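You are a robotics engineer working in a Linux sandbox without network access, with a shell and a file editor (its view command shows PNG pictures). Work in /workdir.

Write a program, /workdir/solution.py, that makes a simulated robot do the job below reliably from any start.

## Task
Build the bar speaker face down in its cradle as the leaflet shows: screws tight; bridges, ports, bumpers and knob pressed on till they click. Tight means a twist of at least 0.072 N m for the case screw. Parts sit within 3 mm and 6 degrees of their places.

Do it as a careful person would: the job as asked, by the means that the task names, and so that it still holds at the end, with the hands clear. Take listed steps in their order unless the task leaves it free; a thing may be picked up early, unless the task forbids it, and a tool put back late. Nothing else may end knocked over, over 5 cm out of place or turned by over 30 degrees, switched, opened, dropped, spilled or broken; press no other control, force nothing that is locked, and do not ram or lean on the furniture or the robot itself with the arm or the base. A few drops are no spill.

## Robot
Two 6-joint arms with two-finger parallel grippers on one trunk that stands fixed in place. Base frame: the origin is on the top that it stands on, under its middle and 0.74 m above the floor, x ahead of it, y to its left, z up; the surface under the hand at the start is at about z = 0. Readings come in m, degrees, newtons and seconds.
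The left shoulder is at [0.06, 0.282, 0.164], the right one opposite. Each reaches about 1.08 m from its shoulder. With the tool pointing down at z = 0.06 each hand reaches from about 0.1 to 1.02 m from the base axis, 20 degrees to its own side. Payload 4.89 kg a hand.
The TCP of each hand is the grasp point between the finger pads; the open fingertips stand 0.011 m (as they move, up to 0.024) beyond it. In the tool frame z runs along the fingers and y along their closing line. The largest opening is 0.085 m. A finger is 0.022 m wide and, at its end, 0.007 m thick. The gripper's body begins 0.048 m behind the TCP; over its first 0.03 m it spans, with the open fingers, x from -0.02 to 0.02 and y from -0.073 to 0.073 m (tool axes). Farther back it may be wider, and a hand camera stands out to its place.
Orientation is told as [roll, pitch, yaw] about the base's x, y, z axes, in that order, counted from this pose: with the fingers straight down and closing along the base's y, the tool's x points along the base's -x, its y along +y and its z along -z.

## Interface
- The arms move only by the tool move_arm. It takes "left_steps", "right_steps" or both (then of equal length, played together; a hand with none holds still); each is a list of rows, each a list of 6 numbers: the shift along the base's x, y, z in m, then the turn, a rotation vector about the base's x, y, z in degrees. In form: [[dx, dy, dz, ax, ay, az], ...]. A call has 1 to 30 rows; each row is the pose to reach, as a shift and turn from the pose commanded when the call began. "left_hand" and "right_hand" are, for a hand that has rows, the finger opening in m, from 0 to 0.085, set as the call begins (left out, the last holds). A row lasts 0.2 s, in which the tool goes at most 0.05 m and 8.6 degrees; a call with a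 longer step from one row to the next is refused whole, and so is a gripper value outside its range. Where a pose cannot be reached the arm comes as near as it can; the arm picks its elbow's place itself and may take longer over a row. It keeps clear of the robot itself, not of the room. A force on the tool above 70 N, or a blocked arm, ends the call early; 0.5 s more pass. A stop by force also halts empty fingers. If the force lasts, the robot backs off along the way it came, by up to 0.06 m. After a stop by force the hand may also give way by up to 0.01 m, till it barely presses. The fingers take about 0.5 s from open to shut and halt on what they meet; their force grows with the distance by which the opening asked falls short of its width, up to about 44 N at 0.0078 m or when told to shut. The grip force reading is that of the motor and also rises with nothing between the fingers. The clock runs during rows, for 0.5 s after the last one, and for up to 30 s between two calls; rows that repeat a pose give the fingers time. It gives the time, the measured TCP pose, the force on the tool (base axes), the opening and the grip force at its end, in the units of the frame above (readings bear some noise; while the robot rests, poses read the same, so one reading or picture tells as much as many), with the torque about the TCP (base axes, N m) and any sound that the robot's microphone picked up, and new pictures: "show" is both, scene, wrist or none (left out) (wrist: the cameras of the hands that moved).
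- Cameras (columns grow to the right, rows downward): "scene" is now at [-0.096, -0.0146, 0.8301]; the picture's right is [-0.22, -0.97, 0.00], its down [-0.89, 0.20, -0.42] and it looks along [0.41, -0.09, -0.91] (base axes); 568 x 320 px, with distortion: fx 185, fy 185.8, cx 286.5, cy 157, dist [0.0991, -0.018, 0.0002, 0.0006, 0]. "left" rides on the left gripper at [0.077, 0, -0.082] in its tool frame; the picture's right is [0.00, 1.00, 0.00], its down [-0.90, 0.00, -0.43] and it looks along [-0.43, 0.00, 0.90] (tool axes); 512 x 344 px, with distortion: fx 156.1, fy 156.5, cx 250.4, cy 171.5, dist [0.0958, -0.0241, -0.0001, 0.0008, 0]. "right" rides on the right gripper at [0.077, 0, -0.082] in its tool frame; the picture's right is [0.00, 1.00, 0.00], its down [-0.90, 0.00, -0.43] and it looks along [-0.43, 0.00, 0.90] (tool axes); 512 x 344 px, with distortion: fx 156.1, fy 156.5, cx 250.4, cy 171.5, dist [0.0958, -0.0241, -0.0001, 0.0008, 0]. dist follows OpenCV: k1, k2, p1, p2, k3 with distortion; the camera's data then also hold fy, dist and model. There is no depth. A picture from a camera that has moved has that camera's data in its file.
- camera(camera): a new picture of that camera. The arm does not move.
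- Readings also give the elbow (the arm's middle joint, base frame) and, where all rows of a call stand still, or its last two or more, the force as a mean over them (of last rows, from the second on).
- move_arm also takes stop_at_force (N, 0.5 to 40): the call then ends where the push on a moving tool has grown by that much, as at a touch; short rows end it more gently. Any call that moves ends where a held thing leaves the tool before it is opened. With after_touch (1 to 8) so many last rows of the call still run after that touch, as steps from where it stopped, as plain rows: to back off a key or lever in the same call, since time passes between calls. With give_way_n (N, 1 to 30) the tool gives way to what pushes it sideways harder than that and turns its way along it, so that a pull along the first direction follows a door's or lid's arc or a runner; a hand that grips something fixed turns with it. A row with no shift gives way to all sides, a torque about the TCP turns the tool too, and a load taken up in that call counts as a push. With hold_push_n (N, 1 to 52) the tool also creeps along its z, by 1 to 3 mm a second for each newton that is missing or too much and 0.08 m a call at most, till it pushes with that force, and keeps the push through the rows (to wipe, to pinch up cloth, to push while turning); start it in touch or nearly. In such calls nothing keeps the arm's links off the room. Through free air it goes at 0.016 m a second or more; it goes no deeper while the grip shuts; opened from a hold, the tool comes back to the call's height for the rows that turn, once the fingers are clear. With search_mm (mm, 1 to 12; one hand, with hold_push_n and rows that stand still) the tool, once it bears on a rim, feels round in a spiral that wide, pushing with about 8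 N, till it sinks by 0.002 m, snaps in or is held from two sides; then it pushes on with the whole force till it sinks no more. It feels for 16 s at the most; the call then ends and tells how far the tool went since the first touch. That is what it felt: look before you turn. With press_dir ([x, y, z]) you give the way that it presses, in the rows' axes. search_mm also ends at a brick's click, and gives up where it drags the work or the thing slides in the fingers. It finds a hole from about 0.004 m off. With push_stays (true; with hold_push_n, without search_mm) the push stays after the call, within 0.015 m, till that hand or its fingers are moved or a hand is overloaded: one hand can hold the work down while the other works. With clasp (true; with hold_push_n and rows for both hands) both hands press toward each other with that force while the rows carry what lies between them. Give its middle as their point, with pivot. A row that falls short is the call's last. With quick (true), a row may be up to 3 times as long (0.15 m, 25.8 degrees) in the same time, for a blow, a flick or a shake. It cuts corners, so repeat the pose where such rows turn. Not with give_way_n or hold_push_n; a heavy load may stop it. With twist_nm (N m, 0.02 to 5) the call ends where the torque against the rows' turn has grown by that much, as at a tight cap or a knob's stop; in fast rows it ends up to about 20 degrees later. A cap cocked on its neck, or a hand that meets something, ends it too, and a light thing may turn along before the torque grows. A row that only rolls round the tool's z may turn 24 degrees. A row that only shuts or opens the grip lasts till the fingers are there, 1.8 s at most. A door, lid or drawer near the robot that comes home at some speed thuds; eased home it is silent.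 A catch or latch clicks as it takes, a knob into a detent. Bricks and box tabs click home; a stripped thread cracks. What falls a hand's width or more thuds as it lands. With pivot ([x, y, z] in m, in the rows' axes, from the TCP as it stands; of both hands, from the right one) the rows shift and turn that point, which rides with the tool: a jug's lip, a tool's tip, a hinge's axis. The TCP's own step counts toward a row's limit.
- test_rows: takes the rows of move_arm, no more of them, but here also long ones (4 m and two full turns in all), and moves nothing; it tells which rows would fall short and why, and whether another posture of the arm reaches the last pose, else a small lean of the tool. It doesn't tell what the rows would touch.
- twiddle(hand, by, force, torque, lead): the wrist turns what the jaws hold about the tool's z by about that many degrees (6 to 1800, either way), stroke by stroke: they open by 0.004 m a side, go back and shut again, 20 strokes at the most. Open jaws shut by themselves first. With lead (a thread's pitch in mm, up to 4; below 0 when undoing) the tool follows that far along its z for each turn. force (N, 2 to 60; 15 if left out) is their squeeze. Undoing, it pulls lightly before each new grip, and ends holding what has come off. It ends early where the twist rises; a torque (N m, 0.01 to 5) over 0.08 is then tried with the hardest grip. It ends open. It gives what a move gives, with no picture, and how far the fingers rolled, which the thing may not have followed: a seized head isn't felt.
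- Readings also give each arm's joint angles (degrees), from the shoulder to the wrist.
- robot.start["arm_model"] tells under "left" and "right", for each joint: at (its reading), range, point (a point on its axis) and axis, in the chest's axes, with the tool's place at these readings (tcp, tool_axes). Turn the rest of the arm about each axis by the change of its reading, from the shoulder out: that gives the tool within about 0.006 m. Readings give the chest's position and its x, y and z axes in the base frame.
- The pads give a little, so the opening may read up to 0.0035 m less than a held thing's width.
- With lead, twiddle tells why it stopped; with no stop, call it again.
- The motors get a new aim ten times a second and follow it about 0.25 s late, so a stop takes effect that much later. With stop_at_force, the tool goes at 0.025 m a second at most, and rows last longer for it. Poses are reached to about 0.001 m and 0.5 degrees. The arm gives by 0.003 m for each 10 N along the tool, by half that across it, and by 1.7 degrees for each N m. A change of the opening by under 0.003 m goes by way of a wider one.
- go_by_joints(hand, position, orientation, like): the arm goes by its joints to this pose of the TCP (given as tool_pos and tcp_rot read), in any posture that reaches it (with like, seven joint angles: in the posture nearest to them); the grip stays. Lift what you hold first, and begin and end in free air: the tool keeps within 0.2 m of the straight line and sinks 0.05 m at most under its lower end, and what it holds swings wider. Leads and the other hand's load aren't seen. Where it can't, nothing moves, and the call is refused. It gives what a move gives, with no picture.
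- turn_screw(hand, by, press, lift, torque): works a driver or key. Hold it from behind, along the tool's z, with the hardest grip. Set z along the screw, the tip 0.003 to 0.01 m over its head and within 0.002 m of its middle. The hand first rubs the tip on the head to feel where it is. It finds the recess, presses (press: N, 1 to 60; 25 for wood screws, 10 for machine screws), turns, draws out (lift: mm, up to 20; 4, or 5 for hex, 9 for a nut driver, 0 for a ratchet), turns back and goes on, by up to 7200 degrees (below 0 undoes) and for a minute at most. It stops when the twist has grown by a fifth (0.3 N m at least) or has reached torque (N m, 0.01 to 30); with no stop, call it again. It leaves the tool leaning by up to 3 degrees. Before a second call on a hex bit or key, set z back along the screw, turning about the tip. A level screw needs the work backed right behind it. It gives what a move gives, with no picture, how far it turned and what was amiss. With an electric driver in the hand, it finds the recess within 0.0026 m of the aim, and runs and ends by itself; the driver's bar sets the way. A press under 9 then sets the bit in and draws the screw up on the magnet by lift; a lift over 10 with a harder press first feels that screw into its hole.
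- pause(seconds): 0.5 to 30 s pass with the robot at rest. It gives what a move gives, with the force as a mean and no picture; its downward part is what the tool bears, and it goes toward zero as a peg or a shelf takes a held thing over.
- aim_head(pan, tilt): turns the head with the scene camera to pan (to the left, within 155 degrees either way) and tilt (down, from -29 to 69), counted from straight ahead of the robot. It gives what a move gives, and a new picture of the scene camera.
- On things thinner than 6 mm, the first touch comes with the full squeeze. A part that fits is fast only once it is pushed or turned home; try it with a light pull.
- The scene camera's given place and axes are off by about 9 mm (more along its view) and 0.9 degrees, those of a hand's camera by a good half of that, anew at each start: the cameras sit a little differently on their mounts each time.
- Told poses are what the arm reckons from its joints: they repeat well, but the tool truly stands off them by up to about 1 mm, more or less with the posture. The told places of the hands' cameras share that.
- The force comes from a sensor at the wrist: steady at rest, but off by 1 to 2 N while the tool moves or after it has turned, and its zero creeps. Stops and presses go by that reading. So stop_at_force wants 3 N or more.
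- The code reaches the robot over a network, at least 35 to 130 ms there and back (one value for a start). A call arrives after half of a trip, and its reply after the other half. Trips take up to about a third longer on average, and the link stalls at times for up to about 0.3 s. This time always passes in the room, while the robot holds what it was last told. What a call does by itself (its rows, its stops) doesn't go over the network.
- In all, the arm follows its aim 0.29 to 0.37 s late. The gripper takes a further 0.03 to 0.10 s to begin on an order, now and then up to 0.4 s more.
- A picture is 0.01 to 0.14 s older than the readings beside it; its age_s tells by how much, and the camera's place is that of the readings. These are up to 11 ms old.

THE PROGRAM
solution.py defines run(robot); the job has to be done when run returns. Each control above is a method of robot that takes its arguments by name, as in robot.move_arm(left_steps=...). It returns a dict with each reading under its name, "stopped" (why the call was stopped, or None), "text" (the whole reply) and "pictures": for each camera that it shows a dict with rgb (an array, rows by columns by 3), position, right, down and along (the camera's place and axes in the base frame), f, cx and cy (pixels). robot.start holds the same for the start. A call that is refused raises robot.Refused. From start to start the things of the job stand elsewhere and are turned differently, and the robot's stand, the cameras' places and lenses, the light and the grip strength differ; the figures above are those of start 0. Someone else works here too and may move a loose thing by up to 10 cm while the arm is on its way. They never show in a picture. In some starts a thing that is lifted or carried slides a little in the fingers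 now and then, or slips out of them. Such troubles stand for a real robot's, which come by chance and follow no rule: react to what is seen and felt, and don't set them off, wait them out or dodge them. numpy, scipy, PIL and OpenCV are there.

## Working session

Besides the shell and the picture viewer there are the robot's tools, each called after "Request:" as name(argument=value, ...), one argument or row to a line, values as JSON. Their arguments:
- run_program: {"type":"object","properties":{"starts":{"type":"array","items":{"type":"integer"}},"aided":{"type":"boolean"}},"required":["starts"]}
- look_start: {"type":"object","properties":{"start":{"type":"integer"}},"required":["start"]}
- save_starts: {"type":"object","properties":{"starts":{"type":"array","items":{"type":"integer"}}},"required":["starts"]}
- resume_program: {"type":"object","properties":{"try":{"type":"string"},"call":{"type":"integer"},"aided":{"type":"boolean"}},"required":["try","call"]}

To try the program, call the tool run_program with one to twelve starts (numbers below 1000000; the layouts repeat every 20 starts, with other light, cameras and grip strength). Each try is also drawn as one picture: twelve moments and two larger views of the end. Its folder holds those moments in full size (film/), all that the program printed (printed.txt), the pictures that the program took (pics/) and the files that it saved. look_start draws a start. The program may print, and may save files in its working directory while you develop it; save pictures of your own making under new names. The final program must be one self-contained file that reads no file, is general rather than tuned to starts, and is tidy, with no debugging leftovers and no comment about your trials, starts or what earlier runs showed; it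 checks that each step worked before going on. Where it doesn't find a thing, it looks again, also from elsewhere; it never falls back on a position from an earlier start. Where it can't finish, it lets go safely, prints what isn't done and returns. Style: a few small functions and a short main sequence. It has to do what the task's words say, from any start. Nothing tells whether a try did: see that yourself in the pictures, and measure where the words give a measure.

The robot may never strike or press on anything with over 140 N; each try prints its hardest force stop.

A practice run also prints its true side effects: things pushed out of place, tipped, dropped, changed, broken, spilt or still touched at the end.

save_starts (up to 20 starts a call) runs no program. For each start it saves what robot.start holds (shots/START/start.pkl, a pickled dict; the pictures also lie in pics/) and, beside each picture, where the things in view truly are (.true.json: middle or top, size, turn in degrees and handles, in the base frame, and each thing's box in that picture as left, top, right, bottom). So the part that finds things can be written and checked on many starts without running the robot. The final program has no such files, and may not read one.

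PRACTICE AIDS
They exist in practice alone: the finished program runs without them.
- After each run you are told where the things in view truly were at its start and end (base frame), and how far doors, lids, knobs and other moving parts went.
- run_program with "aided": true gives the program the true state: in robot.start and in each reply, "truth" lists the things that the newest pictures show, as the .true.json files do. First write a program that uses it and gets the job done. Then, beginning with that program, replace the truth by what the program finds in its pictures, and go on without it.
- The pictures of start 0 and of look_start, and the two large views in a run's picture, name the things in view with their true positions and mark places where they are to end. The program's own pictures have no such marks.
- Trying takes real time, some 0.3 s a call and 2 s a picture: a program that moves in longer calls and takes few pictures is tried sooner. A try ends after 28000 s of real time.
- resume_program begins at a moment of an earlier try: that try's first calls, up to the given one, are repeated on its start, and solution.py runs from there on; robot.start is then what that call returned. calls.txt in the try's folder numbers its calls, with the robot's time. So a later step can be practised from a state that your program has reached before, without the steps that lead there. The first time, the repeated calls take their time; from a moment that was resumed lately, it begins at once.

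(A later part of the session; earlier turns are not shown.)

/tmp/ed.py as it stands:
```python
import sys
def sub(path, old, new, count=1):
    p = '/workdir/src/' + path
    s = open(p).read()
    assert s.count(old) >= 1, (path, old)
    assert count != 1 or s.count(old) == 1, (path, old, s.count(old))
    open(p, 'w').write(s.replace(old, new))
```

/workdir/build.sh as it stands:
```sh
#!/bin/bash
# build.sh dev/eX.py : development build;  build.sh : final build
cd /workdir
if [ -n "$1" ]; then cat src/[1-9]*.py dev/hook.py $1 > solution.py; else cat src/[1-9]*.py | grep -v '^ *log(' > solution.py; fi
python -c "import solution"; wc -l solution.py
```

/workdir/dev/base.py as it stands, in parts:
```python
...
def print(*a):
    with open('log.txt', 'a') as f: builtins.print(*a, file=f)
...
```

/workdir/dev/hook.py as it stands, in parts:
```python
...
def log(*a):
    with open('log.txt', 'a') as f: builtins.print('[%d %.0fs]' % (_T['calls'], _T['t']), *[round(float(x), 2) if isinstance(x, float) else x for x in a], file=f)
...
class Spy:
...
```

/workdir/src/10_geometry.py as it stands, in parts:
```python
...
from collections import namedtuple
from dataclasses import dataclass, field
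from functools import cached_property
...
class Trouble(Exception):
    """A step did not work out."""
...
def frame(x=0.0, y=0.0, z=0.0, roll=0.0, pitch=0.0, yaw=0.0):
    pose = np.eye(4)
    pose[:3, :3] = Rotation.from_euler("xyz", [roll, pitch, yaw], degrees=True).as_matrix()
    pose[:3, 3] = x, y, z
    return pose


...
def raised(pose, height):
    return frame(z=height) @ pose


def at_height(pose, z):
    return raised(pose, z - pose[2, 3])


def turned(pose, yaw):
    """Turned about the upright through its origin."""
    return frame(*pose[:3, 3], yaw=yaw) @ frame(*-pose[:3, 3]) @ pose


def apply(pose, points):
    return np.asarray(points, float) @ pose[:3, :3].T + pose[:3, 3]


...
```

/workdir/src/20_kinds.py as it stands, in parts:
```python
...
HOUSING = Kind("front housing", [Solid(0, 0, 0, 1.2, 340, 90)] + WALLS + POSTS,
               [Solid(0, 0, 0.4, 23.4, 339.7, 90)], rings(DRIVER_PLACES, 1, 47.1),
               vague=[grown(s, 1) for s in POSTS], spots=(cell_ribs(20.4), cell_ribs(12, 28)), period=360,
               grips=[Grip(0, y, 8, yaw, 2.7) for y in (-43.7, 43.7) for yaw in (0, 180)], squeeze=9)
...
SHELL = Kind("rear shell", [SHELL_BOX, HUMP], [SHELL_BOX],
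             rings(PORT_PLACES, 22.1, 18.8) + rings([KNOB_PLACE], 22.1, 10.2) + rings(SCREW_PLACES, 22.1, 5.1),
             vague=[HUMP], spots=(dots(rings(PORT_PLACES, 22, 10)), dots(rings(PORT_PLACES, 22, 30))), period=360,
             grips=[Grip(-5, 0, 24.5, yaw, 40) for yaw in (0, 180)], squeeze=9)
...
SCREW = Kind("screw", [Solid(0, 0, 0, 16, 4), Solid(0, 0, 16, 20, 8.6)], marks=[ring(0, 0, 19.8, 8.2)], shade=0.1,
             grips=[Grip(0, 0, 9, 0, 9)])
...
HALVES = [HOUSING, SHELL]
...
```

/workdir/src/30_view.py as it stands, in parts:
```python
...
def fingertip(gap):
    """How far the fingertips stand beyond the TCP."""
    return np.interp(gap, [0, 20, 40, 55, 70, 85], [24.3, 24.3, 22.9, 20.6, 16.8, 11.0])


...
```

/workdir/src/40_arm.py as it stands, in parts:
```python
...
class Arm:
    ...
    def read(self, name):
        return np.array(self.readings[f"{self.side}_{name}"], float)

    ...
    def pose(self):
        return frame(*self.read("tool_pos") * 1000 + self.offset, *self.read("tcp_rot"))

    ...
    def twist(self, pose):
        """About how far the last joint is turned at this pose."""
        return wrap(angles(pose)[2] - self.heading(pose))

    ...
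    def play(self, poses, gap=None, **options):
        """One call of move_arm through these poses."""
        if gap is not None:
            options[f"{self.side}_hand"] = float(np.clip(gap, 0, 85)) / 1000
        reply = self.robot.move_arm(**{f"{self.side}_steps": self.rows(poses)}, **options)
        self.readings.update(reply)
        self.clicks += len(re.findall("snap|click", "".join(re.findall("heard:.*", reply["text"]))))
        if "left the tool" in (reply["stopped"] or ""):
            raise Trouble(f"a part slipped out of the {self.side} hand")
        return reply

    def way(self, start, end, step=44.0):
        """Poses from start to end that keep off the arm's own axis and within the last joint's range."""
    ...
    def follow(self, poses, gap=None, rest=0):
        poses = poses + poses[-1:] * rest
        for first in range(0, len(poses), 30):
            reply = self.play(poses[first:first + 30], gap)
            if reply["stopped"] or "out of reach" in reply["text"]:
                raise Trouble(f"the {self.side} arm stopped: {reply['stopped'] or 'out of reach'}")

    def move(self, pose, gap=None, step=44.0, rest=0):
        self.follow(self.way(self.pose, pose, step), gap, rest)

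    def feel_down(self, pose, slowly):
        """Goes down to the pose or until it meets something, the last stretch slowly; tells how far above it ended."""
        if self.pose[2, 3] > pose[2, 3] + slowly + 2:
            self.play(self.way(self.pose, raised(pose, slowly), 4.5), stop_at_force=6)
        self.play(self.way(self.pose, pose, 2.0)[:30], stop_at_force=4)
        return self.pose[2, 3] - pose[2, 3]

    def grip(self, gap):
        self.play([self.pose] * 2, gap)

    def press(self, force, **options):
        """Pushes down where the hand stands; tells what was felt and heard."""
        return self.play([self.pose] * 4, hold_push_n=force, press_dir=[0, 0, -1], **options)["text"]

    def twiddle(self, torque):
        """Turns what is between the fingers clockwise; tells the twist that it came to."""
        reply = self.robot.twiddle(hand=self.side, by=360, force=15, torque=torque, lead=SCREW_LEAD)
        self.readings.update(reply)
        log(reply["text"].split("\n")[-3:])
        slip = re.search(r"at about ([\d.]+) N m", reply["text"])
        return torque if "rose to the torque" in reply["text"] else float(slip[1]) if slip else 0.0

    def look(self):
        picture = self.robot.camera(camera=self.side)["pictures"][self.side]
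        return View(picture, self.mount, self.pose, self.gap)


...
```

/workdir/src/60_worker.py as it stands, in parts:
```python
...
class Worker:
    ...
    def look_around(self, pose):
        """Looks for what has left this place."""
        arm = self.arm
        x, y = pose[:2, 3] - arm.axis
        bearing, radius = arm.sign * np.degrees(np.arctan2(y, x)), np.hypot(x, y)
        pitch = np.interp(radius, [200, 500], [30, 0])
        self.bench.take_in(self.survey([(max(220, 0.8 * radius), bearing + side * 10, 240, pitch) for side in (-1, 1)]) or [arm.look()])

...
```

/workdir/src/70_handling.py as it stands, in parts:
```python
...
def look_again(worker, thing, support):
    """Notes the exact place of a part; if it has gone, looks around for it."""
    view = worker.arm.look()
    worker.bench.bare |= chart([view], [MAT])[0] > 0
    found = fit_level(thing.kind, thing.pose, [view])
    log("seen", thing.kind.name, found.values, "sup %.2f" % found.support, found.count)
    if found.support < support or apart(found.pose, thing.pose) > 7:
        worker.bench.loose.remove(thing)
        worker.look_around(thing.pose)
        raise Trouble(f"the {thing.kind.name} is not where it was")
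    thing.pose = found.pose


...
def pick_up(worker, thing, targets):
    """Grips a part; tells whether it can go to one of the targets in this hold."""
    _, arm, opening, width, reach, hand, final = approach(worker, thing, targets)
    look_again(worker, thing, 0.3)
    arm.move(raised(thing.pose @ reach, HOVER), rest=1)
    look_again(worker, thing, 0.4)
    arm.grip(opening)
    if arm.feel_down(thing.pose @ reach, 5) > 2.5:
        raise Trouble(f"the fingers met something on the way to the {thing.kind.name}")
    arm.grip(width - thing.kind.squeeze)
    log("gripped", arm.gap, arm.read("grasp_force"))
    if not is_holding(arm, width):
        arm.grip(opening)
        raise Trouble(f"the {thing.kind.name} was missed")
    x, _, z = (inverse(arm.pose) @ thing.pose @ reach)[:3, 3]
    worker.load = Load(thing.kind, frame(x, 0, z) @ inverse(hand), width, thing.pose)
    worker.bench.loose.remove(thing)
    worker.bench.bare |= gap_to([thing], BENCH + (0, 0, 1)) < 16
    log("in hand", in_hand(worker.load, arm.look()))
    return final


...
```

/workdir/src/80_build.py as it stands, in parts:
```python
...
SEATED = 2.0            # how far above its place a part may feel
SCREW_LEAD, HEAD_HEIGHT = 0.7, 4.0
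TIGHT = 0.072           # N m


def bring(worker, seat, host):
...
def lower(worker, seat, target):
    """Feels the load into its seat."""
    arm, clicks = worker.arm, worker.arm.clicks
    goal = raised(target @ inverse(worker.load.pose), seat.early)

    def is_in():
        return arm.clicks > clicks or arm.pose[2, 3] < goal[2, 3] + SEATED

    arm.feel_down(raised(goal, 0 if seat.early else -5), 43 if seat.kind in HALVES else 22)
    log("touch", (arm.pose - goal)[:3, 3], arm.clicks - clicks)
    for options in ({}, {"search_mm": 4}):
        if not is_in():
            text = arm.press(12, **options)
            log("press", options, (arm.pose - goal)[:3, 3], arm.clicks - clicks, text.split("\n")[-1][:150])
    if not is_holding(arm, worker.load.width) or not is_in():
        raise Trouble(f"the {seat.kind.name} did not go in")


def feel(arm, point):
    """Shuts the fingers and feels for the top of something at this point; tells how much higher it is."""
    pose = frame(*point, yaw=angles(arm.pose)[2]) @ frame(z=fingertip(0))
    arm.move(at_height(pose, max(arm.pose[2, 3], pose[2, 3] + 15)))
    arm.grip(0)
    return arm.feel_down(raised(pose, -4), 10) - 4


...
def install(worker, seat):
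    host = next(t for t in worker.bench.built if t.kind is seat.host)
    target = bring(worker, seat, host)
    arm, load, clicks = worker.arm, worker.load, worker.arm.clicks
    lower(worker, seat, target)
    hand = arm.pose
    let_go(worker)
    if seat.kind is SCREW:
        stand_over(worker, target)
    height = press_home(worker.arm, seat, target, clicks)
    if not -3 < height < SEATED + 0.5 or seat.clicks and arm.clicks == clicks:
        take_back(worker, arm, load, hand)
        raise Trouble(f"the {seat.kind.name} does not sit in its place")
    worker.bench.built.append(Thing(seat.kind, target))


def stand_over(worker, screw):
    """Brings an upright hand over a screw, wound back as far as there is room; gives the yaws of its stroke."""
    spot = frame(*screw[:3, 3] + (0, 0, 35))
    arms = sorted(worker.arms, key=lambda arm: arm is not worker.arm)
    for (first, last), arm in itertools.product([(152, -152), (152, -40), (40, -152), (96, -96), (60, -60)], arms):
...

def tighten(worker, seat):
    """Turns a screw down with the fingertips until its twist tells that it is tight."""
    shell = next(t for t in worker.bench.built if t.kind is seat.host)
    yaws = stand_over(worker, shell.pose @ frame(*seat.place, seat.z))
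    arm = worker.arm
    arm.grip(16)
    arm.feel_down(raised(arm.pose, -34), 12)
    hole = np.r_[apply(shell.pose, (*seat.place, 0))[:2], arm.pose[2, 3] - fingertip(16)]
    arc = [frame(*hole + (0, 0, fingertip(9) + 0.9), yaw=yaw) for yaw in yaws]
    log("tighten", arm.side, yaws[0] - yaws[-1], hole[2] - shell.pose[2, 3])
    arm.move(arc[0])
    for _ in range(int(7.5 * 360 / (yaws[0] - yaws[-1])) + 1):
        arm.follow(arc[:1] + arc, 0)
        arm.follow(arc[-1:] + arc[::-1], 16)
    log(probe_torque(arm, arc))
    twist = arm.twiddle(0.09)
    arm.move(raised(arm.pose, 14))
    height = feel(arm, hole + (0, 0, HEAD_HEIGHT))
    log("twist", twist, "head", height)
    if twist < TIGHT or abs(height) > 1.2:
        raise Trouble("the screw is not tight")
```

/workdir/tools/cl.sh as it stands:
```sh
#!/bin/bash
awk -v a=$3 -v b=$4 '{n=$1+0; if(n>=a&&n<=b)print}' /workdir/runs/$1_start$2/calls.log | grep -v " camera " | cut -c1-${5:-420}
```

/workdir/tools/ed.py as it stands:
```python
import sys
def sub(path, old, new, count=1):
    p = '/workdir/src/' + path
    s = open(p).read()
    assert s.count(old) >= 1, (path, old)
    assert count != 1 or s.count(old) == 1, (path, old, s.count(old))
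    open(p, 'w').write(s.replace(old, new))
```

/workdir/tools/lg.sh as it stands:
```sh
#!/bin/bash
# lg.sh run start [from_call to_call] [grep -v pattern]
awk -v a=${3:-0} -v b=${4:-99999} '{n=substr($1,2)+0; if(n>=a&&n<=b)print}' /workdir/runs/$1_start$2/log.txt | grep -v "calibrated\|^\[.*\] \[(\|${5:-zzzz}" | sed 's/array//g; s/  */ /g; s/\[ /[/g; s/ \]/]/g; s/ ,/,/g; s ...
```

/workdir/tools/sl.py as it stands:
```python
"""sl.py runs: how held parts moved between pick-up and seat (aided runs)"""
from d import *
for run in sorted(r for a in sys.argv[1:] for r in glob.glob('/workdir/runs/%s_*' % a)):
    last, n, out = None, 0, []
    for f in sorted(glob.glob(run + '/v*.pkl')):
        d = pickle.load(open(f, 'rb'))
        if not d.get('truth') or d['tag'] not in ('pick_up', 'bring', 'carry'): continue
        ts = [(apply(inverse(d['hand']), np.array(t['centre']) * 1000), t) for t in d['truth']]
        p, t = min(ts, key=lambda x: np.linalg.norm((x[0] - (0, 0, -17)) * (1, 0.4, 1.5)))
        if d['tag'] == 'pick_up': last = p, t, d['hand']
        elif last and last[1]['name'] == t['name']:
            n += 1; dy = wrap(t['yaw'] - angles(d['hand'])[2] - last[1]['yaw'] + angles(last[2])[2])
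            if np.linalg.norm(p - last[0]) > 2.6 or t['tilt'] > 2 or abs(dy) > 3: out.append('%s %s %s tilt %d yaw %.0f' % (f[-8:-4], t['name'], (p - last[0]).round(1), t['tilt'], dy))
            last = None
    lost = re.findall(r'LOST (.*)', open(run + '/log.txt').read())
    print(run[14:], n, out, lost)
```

```bash
cd /workdir && tools/cl.sh 020 13 430 440 250 | sed 's/run<[a-z_<>]*//; s/mean force[^|]*|//' | cut -c1-150; echo; tools/cl.sh 018 0 528 537 250 | sed 's/tighten<[a-z_<>]*//; s/mean force[^|]*|//' | cut -c1-150; python - <<'EOF'
import glob, re, numpy as np
for f in sorted(glob.glob('/workdir/runs/01[078]_*/calls.log')):
    o = []
    for side in 'lr':
        ls = [l for l in open(f) if l.split()[2] == side]
        m = np.array([[float(x) for x in re.search(r'\|M\[(.*?)\]', l)[1].split(',')] for l in ls if '|M[' in l])
        g = [float(x) for l in ls for x in re.findall(r'\|G([\d.]+)', l)]
        o.append((abs(m).max(0), max(g)))
    print(f[14:-10], *o)
EOF
```

```text
430 625.1 r  screw_truth<run {'steps': 1} [0.2568,0.1297,0.082]|[0.2,-0.4,-150.9]|F[-0.3,-0.3,1.1]|M[-0.01,0.0,0.0]|gap0.0156|G0.0
431 629.0 r   {'steps': 16, 'hand': 0.0} [0.2562,0.1303,0.082]|[0.1,0.1,-94.9]|F[3.9,-3.3,0.5]|M[0.51,0.41,0.12]|gap0.0088|G24.6
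432 630.3 r  grip<run {'steps': 2, 'hand': 0.016} [0.2562,0.1303,0.082]|[0.1,0.1,-94.9]|F[3.5,-3.8,1.0]|M[0.54,0.46,0.09]|gap0.016|G0.0
433 635.1 r   {'steps': 20} [0.2562,0.1295,0.0821]|[-0.3,-0.2,-151.0]|F[0.1,-0.2,-0.1]|M[0.01,0.01,-0.01]|gap0.016|G0.1
434 639.0 r   {'steps': 16, 'hand': 0.0} [0.2565,0.1308,0.082]|[-0.1,0.1,-95.1]|F[1.7,-0.9,0.5]|M[0.62,0.42,0.1]|gap0.0088|G24.6
435 640.3 r  grip<run {'steps': 2, 'hand': 0.016} [0.2567,0.1295,0.0818]|[-0.1,0.1,-94.7]|F[3.5,-3.7,0.3]|M[0.53,0.44,0.09]|gap0.016|G0.1
436 644.9 r   {'steps': 19} [0.2567,0.1294,0.0832]|[0.3,-0.2,-151.3]|F[0.1,-0.4,0.2]|M[0.04,0.0,-0.01]|gap0.016|G0.0
437 648.8 r   {'steps': 16, 'hand': 0.0} [0.2563,0.13,0.0824]|[-0.2,0.0,-94.9]|F[4.1,-3.2,0.9]|M[0.51,0.44,0.09]|gap0.0088|G24.9
438 650.1 r  grip<run {'steps': 2, 'hand': 0.016} [0.2563,0.13,0.0824]|[-0.2,0.0,-94.9]|F[3.7,-4.0,0.8]|M[0.58,0.47,0.08]|gap0.016|G0.0
439 654.8 r   {'steps': 20} [0.2564,0.1293,0.0819]|[0.1,-0.1,-150.7]|F[0.1,-0.2,0.2]|M[0.03,0.0,-0.01]|gap0.016|G0.0
440 658.8 r   {'steps': 16, 'hand': 0.0} [0.2563,0.1294,0.082]|[-0.2,0.3,-95.2]|F[2.9,-3.5,0.3]|M[0.48,0.44,0.09]|gap0.0088|G24.5

528 857.1 r  feel_down<tighten {'steps': 5, 'stop_at_force': 6} [0.2575,0.0788,0.0902]|[0.1,0.1,-154.2]|F[0.0,0.2,-0.5]|M[-0.03,0.01,0.0]|gap0.016|G0.
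529 859.1 r  feel_down<tighten {'steps': 7, 'stop_at_force': 4} [0.2574,0.0792,0.083]|[0.1,0.1,-154.2]|F[-0.3,-0.1,0.9]|M[0.01,-0.04,0.0]|gap0.016|G0.
530 860.1 r   {'steps': 1} [0.2575,0.0779,0.084]|[0.1,0.1,-154.2]|F[-0.3,-0.3,0.0]|M[0.04,-0.03,0.0]|gap0.016|G0.1
531 863.9 r   {'steps': 15, 'hand': 0.0} [0.2564,0.0782,0.0833]|[-0.5,-0.2,-98.0]|F[9.0,7.2,-9.8]|M[-1.07,2.1,0.08]|gap0.0088|G43.5
532 867.7 r   {'steps': 15, 'hand': 0.016} [0.2577,0.079,0.0839]|[0.5,0.2,-154.0]|F[0.3,0.0,0.0]|M[0.0,0.05,-0.01]|gap0.0164|G0.0
533 871.6 r   {'steps': 15, 'hand': 0.0} [0.2564,0.0783,0.0839]|[-0.4,0.0,-98.0]|F[9.9,7.8,-11.2]|M[-1.09,2.04,0.07]|gap0.0088|G43.7
534 875.4 r   {'steps': 15, 'hand': 0.016} [0.2584,0.0789,0.0838]|[0.4,-0.2,-154.1]|F[-0.3,0.3,-0.2]|M[-0.07,-0.04,0.02]|gap0.0164|G0.0
535 879.3 r   {'steps': 15, 'hand': 0.0} [0.2562,0.0776,0.084]|[-0.3,0.0,-98.1]|F[9.0,4.6,-10.1]|M[-1.05,2.07,0.08]|gap0.0088|G43.4
536 883.0 r   {'steps': 15, 'hand': 0.016} [0.2587,0.0792,0.0846]|[0.3,0.2,-154.0]|F[0.0,-0.1,-0.5]|M[-0.01,-0.01,0.0]|gap0.0164|G0.1
537 885.0 r   {'steps': 15, 'hand': 0.0} [0.2581,0.0785,0.0867]|[-0.2,0.0,143.4]|F[0.0,0.1,0.0]|M[-0.04,0.02,0.05]|gap0.0|G32.3|stopped in row 7 (righ
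010_start0 (array([0.12, 0.76, 0.21]), 0.2) (array([0.64, 1.11, 0.21]), 0.2)
010_start1 (array([0.72, 0.22, 0.12]), 0.2) (array([0.53, 0.92, 0.23]), 0.1)
010_start22 (array([0.15, 0.2 , 0.11]), 0.2) (array([0.13, 0.23, 0.07]), 0.1)
010_start3 (array([0.24, 0.29, 0.21]), 0.2) (array([0.53, 0.61, 0.12]), 0.2)
010_start4 (array([0.24, 0.19, 0.1 ]), 0.3) (array([1.58, 0.81, 0.13]), 0.2)
010_start5 (array([0.18, 0.21, 0.04]), 0.2) (array([0.27, 0.37, 0.12]), 0.2)
010_start6 (array([0.34, 0.51, 0.07]), 0.2) (array([0.24, 0.74, 0.18]), 0.1)
010_start7 (array([0.13, 0.34, 0.1 ]), 0.2) (array([0.27, 0.21, 0.05]), 0.2)
010_start8 (array([0.22, 0.39, 0.14]), 0.2) (array([0.22, 0.25, 0.14]), 0.2)
010_start9 (array([0.18, 0.2 , 0.06]), 0.2) (array([0.28, 0.33, 0.12]), 0.2)
017_start0 (array([0.13, 0.93, 0.21]), 39.1) (array([0.63, 1.17, 0.23]), 34.3)
017_start13 (array([1.06, 0.5 , 0.32]), 20.7) (array([0.33, 0.36, 0.18]), 0.3)
017_start2 (array([0.57, 1.09, 0.36]), 36.2) (array([0.43, 1.18, 0.43]), 31.2)
017_start5 (array([0.31, 0.33, 0.17]), 23.0) (array([0.45, 0.34, 0.21]), 22.0)
017_start6 (array([0.39, 0.65, 0.23]), 25.9) (array([0.28, 1.18, 0.26]), 20.0)
017_start7 (array([0.16, 0.47, 0.26]), 38.8) (array([0.34, 0.26, 0.2 ]), 35.1)
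018_start0 (array([0.41, 0.94, 0.93]), 39.6) (array([1.19, 2.12, 0.79]), 44.3)
018_start13 (array([0.93, 0.45, 0.2 ]), 20.8) (array([0.58, 0.54, 0.15]), 25.0)
018_start5 (array([0.29, 0.34, 0.08]), 26.4) (array([0.46, 0.41, 0.27]), 27.3)
```

```bash
cd /workdir/tools; grep -h "twist_nm" ../runs/020_start13/calls.log | grep -o "stopped.*" | sort | uniq -c | cut -c1-200 | head -3; cat > p.py <<'EOF'
from ed import sub
import re
sub('10_geometry.py', 'from dataclasses import dataclass, field', 'from dataclasses import dataclass')
sub('20_kinds.py', '17.6', '19.5', 2)
sub('80_build.py', '17.6', '19.5')
s = open('/workdir/src/40_arm.py').read()
a, b = s.index('    def twiddle('), s.index('    def look(')
open('/workdir/src/40_arm.py', 'w').write(s[:a] + s[b:])
sub('40_arm.py', '''        if "left the tool" in (reply["stopped"] or ""):
            raise Trouble(f"a part slipped out of the {self.side} hand")
''', '')
sub('40_arm.py', '''    def feel_down(self, pose, slowly):
        """Goes down to the pose or until it meets something, the last stretch slowly; tells how far above it ended."""
        if self.pose[2, 3] > pose[2, 3] + slowly + 2:
            self.play(self.way(self.pose, raised(pose, slowly), 4.5), stop_at_force=6)
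        self.play(self.way(self.pose, pose, 2.0)[:30], stop_at_force=4)
''', '''    def feel_down(self, pose, slowly, step=2.0):
        """Goes down to the pose or until it meets something, the last stretch slowly; tells how far above it ended."""
        for goal, length, force in ((raised(pose, slowly), 4.5, 6), (pose, step, 4)):
            if goal is pose or self.pose[2, 3] > goal[2, 3] + 2:
                stopped = self.play(self.way(self.pose, goal, length)[:30], stop_at_force=force)["stopped"]
                if stopped and "left the tool" in stopped:
                    raise Trouble(f"a part slipped out of the {self.side} hand")
''')
sub('70_handling.py', '''        worker.bench.loose.remove(thing)
        worker.look_around(thing.pose)
        raise Trouble(f"the {thing.kind.name} is not where it was")
    thing.pose = found.pose
''', '''        lose_track(worker, thing)
    thing.pose = found.pose


def lose_track(worker, thing):
    worker.bench.loose.remove(thing)
    worker.look_around(thing.pose)
    raise Trouble(f"the {thing.kind.name} is not where it was")
''')
sub('70_handling.py', '''        raise Trouble(f"the fingers met something on the way to the {thing.kind.name}")
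''', '''        log("MET SOMETHING")
        lose_track(worker, thing)
''')
sub('70_handling.py', '''        raise Trouble(f"the {thing.kind.name} was missed")
''', '''        log("MISSED")
        lose_track(worker, thing)
''')
s = open('/workdir/src/80_build.py').read()
a = s.index('def tighten(')
s = s[:a] + '''def stroke(arm, arc, gap, **options):
    """Grips a screw's head, turns it along the arc, lets go and goes back; tells whether its twist ended the turn."""
    stopped = arm.play(arc[:1] * 3 + arc, gap, **options)["stopped"]
    arm.grip(OFF_HEAD)
    reached = np.argmin([abs(arm.twist(pose) - arm.twist(arm.pose)) for pose in arc])
    arm.follow(arm.way(arm.pose, arc[reached]) + arc[:reached][::-1])
    return bool(stopped) and "torque" in stopped


def withstands(arm, pose, torque):
    """Tries a screw with this twist, in a turn so short that the sensor does not drift."""
    arm.grip(0)
    result = stroke(arm, [turned(raised(pose, 0.3), -1.5 * k) for k in range(9)], 0, twist_nm=torque)
    log("withstands", torque, result)
    return result


def tighten(worker, seat):
    """Turns a screw down with the fingertips until its twist tells that it is tight."""
    shell = next(t for t in worker.bench.built if t.kind is seat.host)
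    yaws = stand_over(worker, shell.pose @ frame(*seat.place, seat.z))
    arm = worker.arm
    arm.grip(OFF_HEAD)
    arm.feel_down(raised(arm.pose, -34), 12, 1.2)
    hole = np.r_[apply(shell.pose, (*seat.place, 0))[:2], arm.pose[2, 3] - fingertip(OFF_HEAD)]
    arc = [frame(*hole + (0, 0, fingertip(HEAD_WIDTH) + 0.4), yaw=yaw) for yaw in yaws]
    arm.move(arc[0], 0, rest=3)
    gap = HEAD_WIDTH * max(0, 1 - TURNING_GRIP / arm.read("grasp_force"))
    log("tighten", arm.side, yaws[0] - yaws[-1], hole[2] - shell.pose[2, 3], float(arm.read("grasp_force")))
    for turns in np.arange(0, 10, (yaws[0] - yaws[-1]) / 360):
        stroke(arm, arc, gap)
        if turns > 4.5 and withstands(arm, arc[0], 1.2 * TIGHT):
            break
    else:
        if not withstands(arm, arc[0], 1.05 * TIGHT):
            raise Trouble("the screw is not tight")
    height = feel(arm, hole + (0, 0, HEAD_HEIGHT))
    log("head", height, "turns", turns)
    if abs(height) > 1.2:
        raise Trouble("the screw's head is not down")


'''
open('/workdir/src/80_build.py', 'w').write(s)
sub('80_build.py', '''SCREW_LEAD, HEAD_HEIGHT = 0.7, 4.0
''', '''HEAD_WIDTH, HEAD_HEIGHT = 9.0, 4.0
OFF_HEAD = 16.0         # the opening that clears a screw's head
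TURNING_GRIP = 31.0     # N; with this the fingers slip on a tight screw before its thread suffers
''')
sub('80_build.py', '''    for options in ({}, {"search_mm": 4}):
        if not is_in():
            text = arm.press(12, **options)
            log("press", options, (arm.pose - goal)[:3, 3], arm.clicks - clicks, text.split("\\n")[-1][:150])
''', '''    if seat.kind is SCREW:
        for radius, bearing in PECKS:       # dragged over the shell it would tip in the fingers
            if not is_in():
                spot = frame(*apply(frame(yaw=bearing), (radius, 0, 0))) @ goal
                arm.follow([raised(arm.pose, 2.5), at_height(spot, arm.pose[2, 3] + 2.5)])
                arm.feel_down(spot, 20, 1.0)
                log("peck", radius, bearing, (arm.pose - goal)[:3, 3])
    else:
        for options in ({}, {"search_mm": 4}):
            if not is_in():
                arm.press(12, **options)
                log("press", options, (arm.pose - goal)[:3, 3], arm.clicks - clicks)
''')
sub('80_build.py', '''TIGHT = 0.072           # N m
''', '''TIGHT = 0.072           # N m
PECKS = [(0.6 * np.sqrt(k + 0.8), 137.5 * k) for k in range(1, 21)]     # where to try for a screw's hole
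''')
sub('80_build.py', '''43 if seat.kind in HALVES else 22)
''', '''*{HOUSING: [43], SHELL: [43], SCREW: [14, 1.0]}.get(seat.kind, [22]))
''')
sub('40_arm.py', '''        """Pushes down where the hand stands; tells what was felt and heard."""
        return self.play([self.pose] * 4, hold_push_n=force, press_dir=[0, 0, -1], **options)["text"]
''', '''        """Pushes down where the hand stands."""
        self.play([self.pose] * 4, hold_push_n=force, press_dir=[0, 0, -1], **options)
''')
EOF
python p.py; cd ..; cat > dev/e12.py <<'EOF'
_run = run
def run(robot):
    try: _run(Spy(robot))
    except Exception: log('CRASH', traceback.format_exc()); print('CRASH')
EOF
./build.sh dev/e12.py; rm -rf runs/00[1-9]_*/pics runs/01[0-7]_*/pics; du -sh runs; df -h /workdir | tail -1
```

```text
      5 stopped in row 2 (right hand): the torque grew by the amount asked; the commanded pose is now the measured one
      2 stopped in row 3 (right hand): the torque grew by the amount asked; the commanded pose is now the measured one
      1 stopped in row 4 (right hand): the torque grew by the amount asked; the commanded pose is now the measured one
1441 solution.py
1.5G	runs
/dev/vda        252G  2.9G   79G   4% /
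```

```bash
cd /workdir/tools; cat > p.py <<'EOF'
from ed import sub
s = open('/workdir/src/80_build.py').read()
a, b = s.index('def withstands('), s.index('def tighten(')
s = s[:a] + s[b:]
a = s.index('    for turns in np.arange(')
s = s[:a] + '''    for turns in np.arange(0, 12, (yaws[0] - yaws[-1]) / 360):
        stroke(arm, arc, gap)
        if turns > 4.5:
            # Only a short turn tells the twist truly. Weak fingers get more strokes and a smaller margin.
            twist = TIGHT * np.interp(turns, [7.5, 10.5], [1.4, 1.05])
            arm.grip(0)
            if stroke(arm, [turned(arc[0], -1.5 * k) for k in range(9)], 0, twist_nm=twist):
                height = feel(arm, hole + (0, 0, HEAD_HEIGHT))
                log("twist %.3f" % twist, "head", height, "turns", turns)
                if abs(height) < 1.2:
                    print(f"A screw is down and withstands {twist:.3f} N m.")
                    return
                break
    raise Trouble("the screw is not tight")


'''
open('/workdir/src/80_build.py', 'w').write(s)
EOF
python p.py; cd ..; ./build.sh dev/e12.py
```

```text
1436 solution.py
```

Request:
run_program(
  starts=[0,5,7,2],
  aided=true,
)

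```text
start 0: the program ran to its end; ended at 695 s after 448 calls; force stops 0; side effects: none; picture: runs/021_start0/film.png
truly, at the start (base frame, m): front housing middle [0.426, -0.1, 0.022], turned -91.0 degrees; steel mesh disc middle [0.181, -0.08, 0.003], turned -77.0 degrees; bar driver middle [0.211, 0.206, 0.012], turned 142.0 degrees; steel mesh disc middle [0.036, 0.235, 0.003], turned 91.0 degrees; bar driver middle [0.12, 0.016, 0.012], turned 86.0 degrees; blue cell pack middle [0.461, 0.122, 0.01], turned -80.0 degrees; sound board middle [0.351, 0.448, 0.024], turned -8.0 degrees; rear shell middle [0.424, -0.383, 0.019], turned 0.0 degrees; driver bridge middle [0.288, 0.344, 0.004], turned 59.0 degrees; driver bridge middle [0.584, 0.211, 0.004], turned -16.0 degrees; bass port middle [0.161, 0.093, 0.011], turned 3.0 degrees; rubber bumper middle [0.505, 0.244, 0.006], turned 114.0 degrees; bass port middle [0.31, 0.165, 0.011], turned 58.0 degrees; rubber bumper middle [0.381, 0.138, 0.006], turned 153.0 degrees; ribbed knob middle [0.404, 0.338, 0.008], turned 106.0 degrees; leaflet middle [0.623, -0.089, 0.133], turned -88.0 degrees
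truly, at the end (base frame, m): front housing middle [0.29, -0.079, 0.034], turned -90.0 degrees; bar driver middle [0.292, -0.192, 0.033], turned 79.0 degrees; steel mesh disc middle [0.29, 0.033, 0.018], turned 100.0 degrees; bar driver middle [0.291, 0.032, 0.033], turned 172.0 degrees; blue cell pack middle [0.428, 0.288, 0.01], turned 1.0 degrees; sound board middle [0.291, -0.117, 0.045], turned -90.0 degrees; rear shell middle [0.424, -0.383, 0.019], turned 0.0 degrees; driver bridge middle [0.291, -0.191, 0.05], turned 90.0 degrees; driver bridge middle [0.29, 0.033, 0.05], turned -90.0 degrees; bass port middle [0.161, 0.093, 0.011], turned 3.0 degrees; rubber bumper middle [0.505, 0.244, 0.006], turned 114.0 degrees; bass port middle [0.31, 0.165, 0.011], turned 58.0 degrees; rubber bumper middle [0.381, 0.138, 0.006], turned 153.0 degrees; ribbed knob middle [0.404, 0.338, 0.008], turned 106.0 degrees; medium coil middle [0.28, -0.975, 0.011], turned -90.0 degrees
Stopped because the cell pack is not where it was. Not done: cell pack, rear shell, screw, screw, screw, screw, bumper, bumper, port, port, knob.

start 5: the program ran to its end; ended at 2188 s after 1246 calls; force stops 0; side effects: none; picture: runs/021_start5/film.png
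truly, at the start (base frame, m): front housing middle [0.439, -0.038, 0.022], turned -90.0 degrees; steel mesh disc middle [0.132, 0.24, 0.003], turned -69.0 degrees; bar driver middle [0.575, 0.345, 0.012], turned 106.0 degrees; steel mesh disc middle [0.235, 0.242, 0.003], turned 115.0 degrees; bar driver middle [0.386, 0.339, 0.012], turned -46.0 degrees; blue cell pack middle [0.096, 0.044, 0.01], turned 1.0 degrees; sound board middle [0.556, 0.481, 0.024], turned 80.0 degrees; rear shell middle [0.472, -0.305, 0.019], turned 0.0 degrees; driver bridge middle [0.393, 0.228, 0.004], turned 156.0 degrees; driver bridge middle [0.515, 0.263, 0.004], turned -90.0 degrees; case screw middle [0.508, -0.237, 0.01], turned -115.0 degrees; bass port middle [0.31, 0.428, 0.011], turned -130.0 degrees; rubber bumper middle [0.485, 0.412, 0.006], turned 154.0 degrees; ribbed knob middle [0.468, 0.333, 0.008], turned 39.0 degrees; leaflet middle [0.629, -0.03, 0.133], turned -90.0 degrees
truly, at the end (base frame, m): front housing middle [0.29, -0.031, 0.034], turned -90.0 degrees; sound board middle [0.291, -0.069, 0.045], turned -90.0 degrees; rear shell middle [0.29, -0.032, 0.055], turned -90.0 degrees; case screw middle [0.326, 0.129, 0.052], turned -95.0 degrees; case screw middle [0.254, -0.191, 0.052], turned -46.0 degrees; bass port middle [0.316, 0.046, 0.055], turned -147.0 degrees; rubber bumper middle [0.29, -0.154, 0.064], turned -128.0 degrees; bass port middle [0.315, -0.11, 0.055], turned 127.0 degrees; rubber bumper middle [0.291, 0.09, 0.064], turned 98.0 degrees; ribbed knob middle [0.279, -0.079, 0.067], turned -18.0 degrees; medium coil middle [0.28, -0.925, 0.011], turned -90.0 degrees; large coil middle [0.28, -1.0, 0.014], turned -90.0 degrees
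A screw is down and withstands 0.093 N m.
A screw is down and withstands 0.079 N m.
A screw is down and withstands 0.101 N m.
A screw is down and withstands 0.079 N m.
The speaker is built.

start 7: the program ran to its end; ended at 656 s after 396 calls; force stops 0; side effects: none; picture: runs/021_start7/film.png
truly, at the start (base frame, m): front housing middle [0.45, 0.078, 0.022], turned -84.0 degrees; steel mesh disc middle [0.317, 0.401, 0.003], turned 162.0 degrees; bar driver middle [0.097, 0.162, 0.012], turned 17.0 degrees; steel mesh disc middle [0.295, 0.505, 0.003], turned -60.0 degrees; bar driver middle [0.219, 0.399, 0.012], turned -35.0 degrees; blue cell pack middle [0.459, 0.618, 0.01], turned 33.0 degrees; sound board middle [0.506, 0.528, 0.024], turned -113.0 degrees; rear shell middle [0.37, -0.17, 0.019], turned 0.0 degrees; driver bridge middle [0.455, 0.323, 0.004], turned -160.0 degrees; driver bridge middle [0.208, 0.654, 0.004], turned 139.0 degrees; case screw middle [0.342, -0.4, 0.01], turned 168.0 degrees; bass port middle [0.556, 0.387, 0.011], turned 27.0 degrees; rubber bumper middle [0.413, 0.396, 0.006], turned 42.0 degrees; bass port middle [0.372, 0.325, 0.011], turned 174.0 degrees; rubber bumper middle [0.209, 0.51, 0.006], turned -147.0 degrees; ribbed knob middle [0.558, 0.456, 0.008], turned -138.0 degrees
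truly, at the end (base frame, m): front housing middle [0.289, 0.119, 0.034], turned -90.0 degrees; steel mesh disc middle [0.289, 0.231, 0.018], turned 147.0 degrees; bar driver middle [0.432, 0.226, 0.012], turned 146.0 degrees; steel mesh disc middle [0.289, 0.007, 0.018], turned 165.0 degrees; bar driver middle [0.289, 0.23, 0.033], turned -3.0 degrees; blue cell pack middle [0.459, 0.618, 0.01], turned 33.0 degrees; sound board middle [0.506, 0.528, 0.024], turned -113.0 degrees; rear shell middle [0.37, -0.17, 0.019], turned 0.0 degrees; driver bridge middle [0.455, 0.323, 0.004], turned -160.0 degrees; driver bridge middle [0.208, 0.654, 0.004], turned 139.0 degrees; bass port middle [0.556, 0.387, 0.011], turned 27.0 degrees; rubber bumper middle [0.413, 0.396, 0.006], turned 42.0 degrees; bass port middle [0.372, 0.325, 0.011], turned 174.0 degrees; ribbed knob middle [0.558, 0.456, 0.008], turned -138.0 degrees; large coil middle [0.28, -0.85, 0.014], turned -90.0 degrees; medium coil middle [0.28, -0.775, 0.011], turned -90.0 degrees
Stopped because the driver is not where it was. Not done: driver, bridge, bridge, sound board, cell pack, rear shell, screw, screw, screw, screw, bumper, bumper, port, port, knob.

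start 2: the program ran to its end; ended at 1497 s after 863 calls; force stops 0; side effects: none; picture: runs/021_start2/film.png
truly, at the start (base frame, m): front housing middle [0.383, -0.15, 0.022], turned -97.0 degrees; steel mesh disc middle [0.106, 0.064, 0.003], turned -83.0 degrees; bar driver middle [0.086, -0.122, 0.012], turned 67.0 degrees; bar driver middle [0.239, 0.211, 0.012], turned -90.0 degrees; blue cell pack middle [0.342, 0.149, 0.01], turned -95.0 degrees; sound board middle [0.34, 0.259, 0.024], turned 174.0 degrees; rear shell middle [0.382, -0.446, 0.019], turned 180.0 degrees; driver bridge middle [0.629, 0.149, 0.004], turned -132.0 degrees; driver bridge middle [0.477, 0.161, 0.004], turned 110.0 degrees; bass port middle [0.183, 0.392, 0.011], turned -98.0 degrees; rubber bumper middle [0.255, 0.307, 0.006], turned 166.0 degrees; bass port middle [0.07, 0.2, 0.011], turned 37.0 degrees; rubber bumper middle [0.28, 0.118, 0.006], turned -142.0 degrees; ribbed knob middle [0.245, 0.38, 0.008], turned 32.0 degrees; leaflet middle [0.57, -0.141, 0.133], turned -93.0 degrees; cross screwdriver middle [0.343, -0.552, 0.015], turned 13.0 degrees
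truly, at the end (base frame, m): front housing middle [0.241, -0.131, 0.034], turned -90.0 degrees; sound board middle [0.24, -0.168, 0.045], turned -91.0 degrees; rear shell middle [0.24, -0.13, 0.055], turned -90.0 degrees; case screw middle [0.276, 0.029, 0.052], turned 138.0 degrees; case screw middle [0.205, -0.291, 0.053], turned 5.0 degrees; bass port middle [0.265, -0.208, 0.055], turned 30.0 degrees; rubber bumper middle [0.239, -0.252, 0.064], turned 124.0 degrees; bass port middle [0.265, -0.052, 0.055], turned -42.0 degrees; rubber bumper middle [0.241, -0.008, 0.064], turned -151.0 degrees; ribbed knob middle [0.228, -0.178, 0.067], turned 18.0 degrees; medium coil middle [0.23, -1.025, 0.011], turned -90.0 degrees; large coil middle [0.23, -1.1, 0.014], turned -90.0 degrees
A screw is down and withstands 0.101 N m.
A screw is down and withstands 0.101 N m.
A screw is down and withstands 0.101 N m.
A screw is down and withstands 0.101 N m.
The speaker is built.
```

```bash
cd /workdir; cat > tools/ev.sh <<'EOF'
#!/bin/bash
# ev.sh run [starts] : the events of note
r=$1; shift
for d in $(if [ -z "$1" ]; then ls -d /workdir/runs/${r}_start*; else for s in "$@"; do echo /workdir/runs/${r}_start$s; done; fi); do s=${d##*start}; echo "## $s"
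/workdir/tools/lg.sh $r $s | sed 's/^\[\([0-9]*\) [0-9]*s\]/\1/; s/TROUBLE the /!/; s/ is not where it was/ gone/' | awk '/=====/{k=$4; next} /!|TROUBLE|LOST|MISSED|MET|press|peck|survey|set aside|CRASH|Error|twist|NOTE/{ if (k!=l) printf "\n<%s> ", k; l=k; printf "%s | ", $0}' | sed '/^$/d; s/peck [0-9.]* [0-9.]* /p/g'; echo; done
EOF
chmod +x tools/ev.sh; tools/ev.sh 021; cd tools; python sl.py 021
```

```text
## 0
<bridge> 273 press {} [0.71 0.41 7.6] 0 | 274 press {'search_mm': 4} [0.11 -2.59 1.4] 1 | 
<sound> 301 press {} [0.56 -0.35 5.5] 0 | 302 press {'search_mm': 4} [0.46 -1.25 -0.2] 0 | 
<cell> 325 press {} [0.13 -0.13 37.3] 0 | 326 press {'search_mm': 4} [0.73 -1.53 6.6] 0 | 326 !cell pack did not go in | 332 set aside [400. 228.] | 349 press {} [-0.23 -0.23 37.7] 0 | 350 press {'search_mm': 4} [0.87 -1.13 7.1] 0 | 350 !cell pack did not go in | 356 set aside [400. 228.] | 373 press {} [0.48 -0.63 37.3] 0 | 374 press {'search_mm': 4} [0.78 -1.43 6.8] 0 | 374 !cell pack did not go in | 380 set aside [400. 228.] | 397 press {} [0.4 -0.23 37.9] 0 | 398 press {'search_mm': 4} [0.3 -1.23 4.] 0 | 398 !cell pack did not go in | 404 set aside [400. 228.] | 421 press {} [0.49 -0.3 37.] 0 | 422 press {'search_mm': 4} [0.59 -1.4 6.9] 0 | 422 !cell pack did not go in | 424 !left arm stopped: stopped in row 17 (left hand): the held thing left the tool; the commanded pose is now the measured one | 424 LOST cell pack [400.66 228.27 72.6] 30.4 | 444 !cell pack gone | 
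## 2
<mesh> 182 set aside [376. -228.] | 
<driver> 250 set aside [376. -228.] | 
<bridge> 314 set aside [376. 348.] | 
<screw> 423 p[-0.82 1.3 0.5] | 482 twist 0.101 head -0.6 turns 6.76 | 554 twist 0.101 head 0.3 turns 4.8 | 621 twist 0.101 head -0.1 turns 5.07 | 638 p[-0.47 0.56 -0.3] | 689 twist 0.101 head -0.5 turns 5.91 | 
<bumper> 705 press {} [-0.41 -0.42 0.2] 1 | 728 set aside [376. 228.] | 744 press {} [0.23 -0.67 5.1] 0 | 745 press {'search_mm': 4} [-0.67 1.43 0.5] 1 | 
<port> 772 press {} [-0.6 -0.16 0.6] 1 | 799 set aside [376. 228.] | 
<knob> 837 set aside [376. 228.] | 
## 5
<driver> 196 MISSED | 202 !driver gone | 
<bridge> 263 press {} [0.47 0.54 4.6] 0 | 264 press {'search_mm': 4} [-0.83 0.84 -0.4] 1 | 287 press {} [0.4 -0.41 6.6] 0 | 288 press {'search_mm': 4} [-4.8 -0.11 0.1] 0 | 295 pressed 15 -0.5 | 296 pressed 30 -0.7 | 297 pressed 48 -0.8 | 303 !bridge does not sit in its place | 309 set aside [400. 228.] | 326 press {} [0.21 -0.7 2.8] 0 | 327 press {'search_mm': 4} [2.11 4.3 1.6] 0 | 334 pressed 15 2.4 | 335 pressed 30 2.2 | 336 pressed 48 -0.9 | 342 !bridge does not sit in its place | 348 set aside [400. 228.] | 365 press {} [0.31 -0.08 6.89] 0 | 366 press {'search_mm': 4} [-3.79 0.22 1.49] 0 | 373 pressed 15 2.2 | 374 pressed 30 -0.8 | 375 pressed 48 -0.9 | 381 !bridge does not sit in its place | 387 set aside [400. 228.] | 404 press {} [0.01 -0.55 3.1] 0 | 405 press {'search_mm': 4} [2.41 1.65 1.2] 0 | 412 pressed 15 -0.5 | 413 pressed 30 -0.7 | 414 pressed 48 -0.8 | 420 !bridge does not sit in its place | 426 set aside [400. 228.] | 443 press {} [0.01 0.15 6.5] 0 | 444 press {'search_mm': 4} [-3.09 0.45 -0.4] 0 | 451 pressed 15 -0.4 | 452 pressed 30 -0.6 | 453 pressed 48 -0.8 | 459 !bridge does not sit in its place | 465 set aside [400. 228.]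 | 482 press {} [0.66 -0.54 7.] 0 | 483 press {'search_mm': 4} [2.46 0.16 1.] 1 | 
<sound> 506 press {} [0.29 -0.64 5.8] 0 | 507 press {'search_mm': 4} [2.09 0.26 -0.1] 0 | 
<cell> 530 press {} [0.6 -0.17 8.4] 0 | 531 press {'search_mm': 4} [2.2 -0.27 0.5] 0 | 
<rear> 558 press {} [0.77 0.69 10.5] 0 | 559 press {'search_mm': 4} [1.87 0.99 0.4] 0 | 
<screw> 583 p[-0.74 0.82 -0.5] | 656 twist 0.093 head -0.3 turns 8.44 | 677 p[-0.98 0.61 -0.6] | 773 !screw is not tight | 851 twist 0.079 head -0.5 turns 10.13 | 914 twist 0.101 head -0.4 turns 5.07 | 1016 twist 0.079 head -0.2 turns 10.13 | 
<bumper> 1036 press {} [-0.76 -0.07 -0.1] 1 | 1117 set aside [424. -228.] | 
<port> 1159 set aside [400. 228.] | 1175 press {} [-0.09 0.07 0.4] 1 | 1198 set aside [400. 228.] | 
## 7
<mesh> 179 set aside [424. 228.] | 
<driver> 217 set aside [424. 228.] | 255 press {} [-0.05 -0.5 7.4] 0 | 256 press {'search_mm': 4} [7.75 -5.4 6.4] 0 | 256 !driver did not go in | 262 set aside [424. 228.] | 279 press {} [0.68 -0.17 7.5] 0 | 280 press {'search_mm': 4} [3.28 -1.87 7.1] 0 | 280 !driver did not go in | 286 set aside [424. 228.] | 303 press {} [0.83 -0.45 7.69] 0 | 304 press {'search_mm': 4} [3.33 -2.45 6.79] 0 | 304 !driver did not go in | 310 set aside [424. 228.] | 327 press {} [0.39 0.2 7.3] 0 | 328 press {'search_mm': 4} [1.29 7.2 6.9] 0 | 328 !driver did not go in | 334 set aside [424. 228.] | 351 press {} [0. 3.54 26.4] 0 | 352 press {'search_mm': 4} [-0.7 8.24 10.3] 0 | 352 !driver did not go in | 358 set aside [424. 228.] | 375 press {} [0.62 3.93 25.7] 0 | 376 press {'search_mm': 4} [2.52 15.23 9.3] 0 | 376 !driver did not go in | 382 set aside [424. 228.] | 392 !driver gone | 
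021_start0 13 [] ['cell pack [400.66 228.27  72.6 ] 30.4']
021_start2 17 ['0397 rear shell [ 0.1 -0.9 -0.7] tilt 4 yaw 1', '0419 case screw [-0.3  1.8 -0.3] tilt 7 yaw 0'] []
021_start5 22 [] []
021_start7 10 [] []
```

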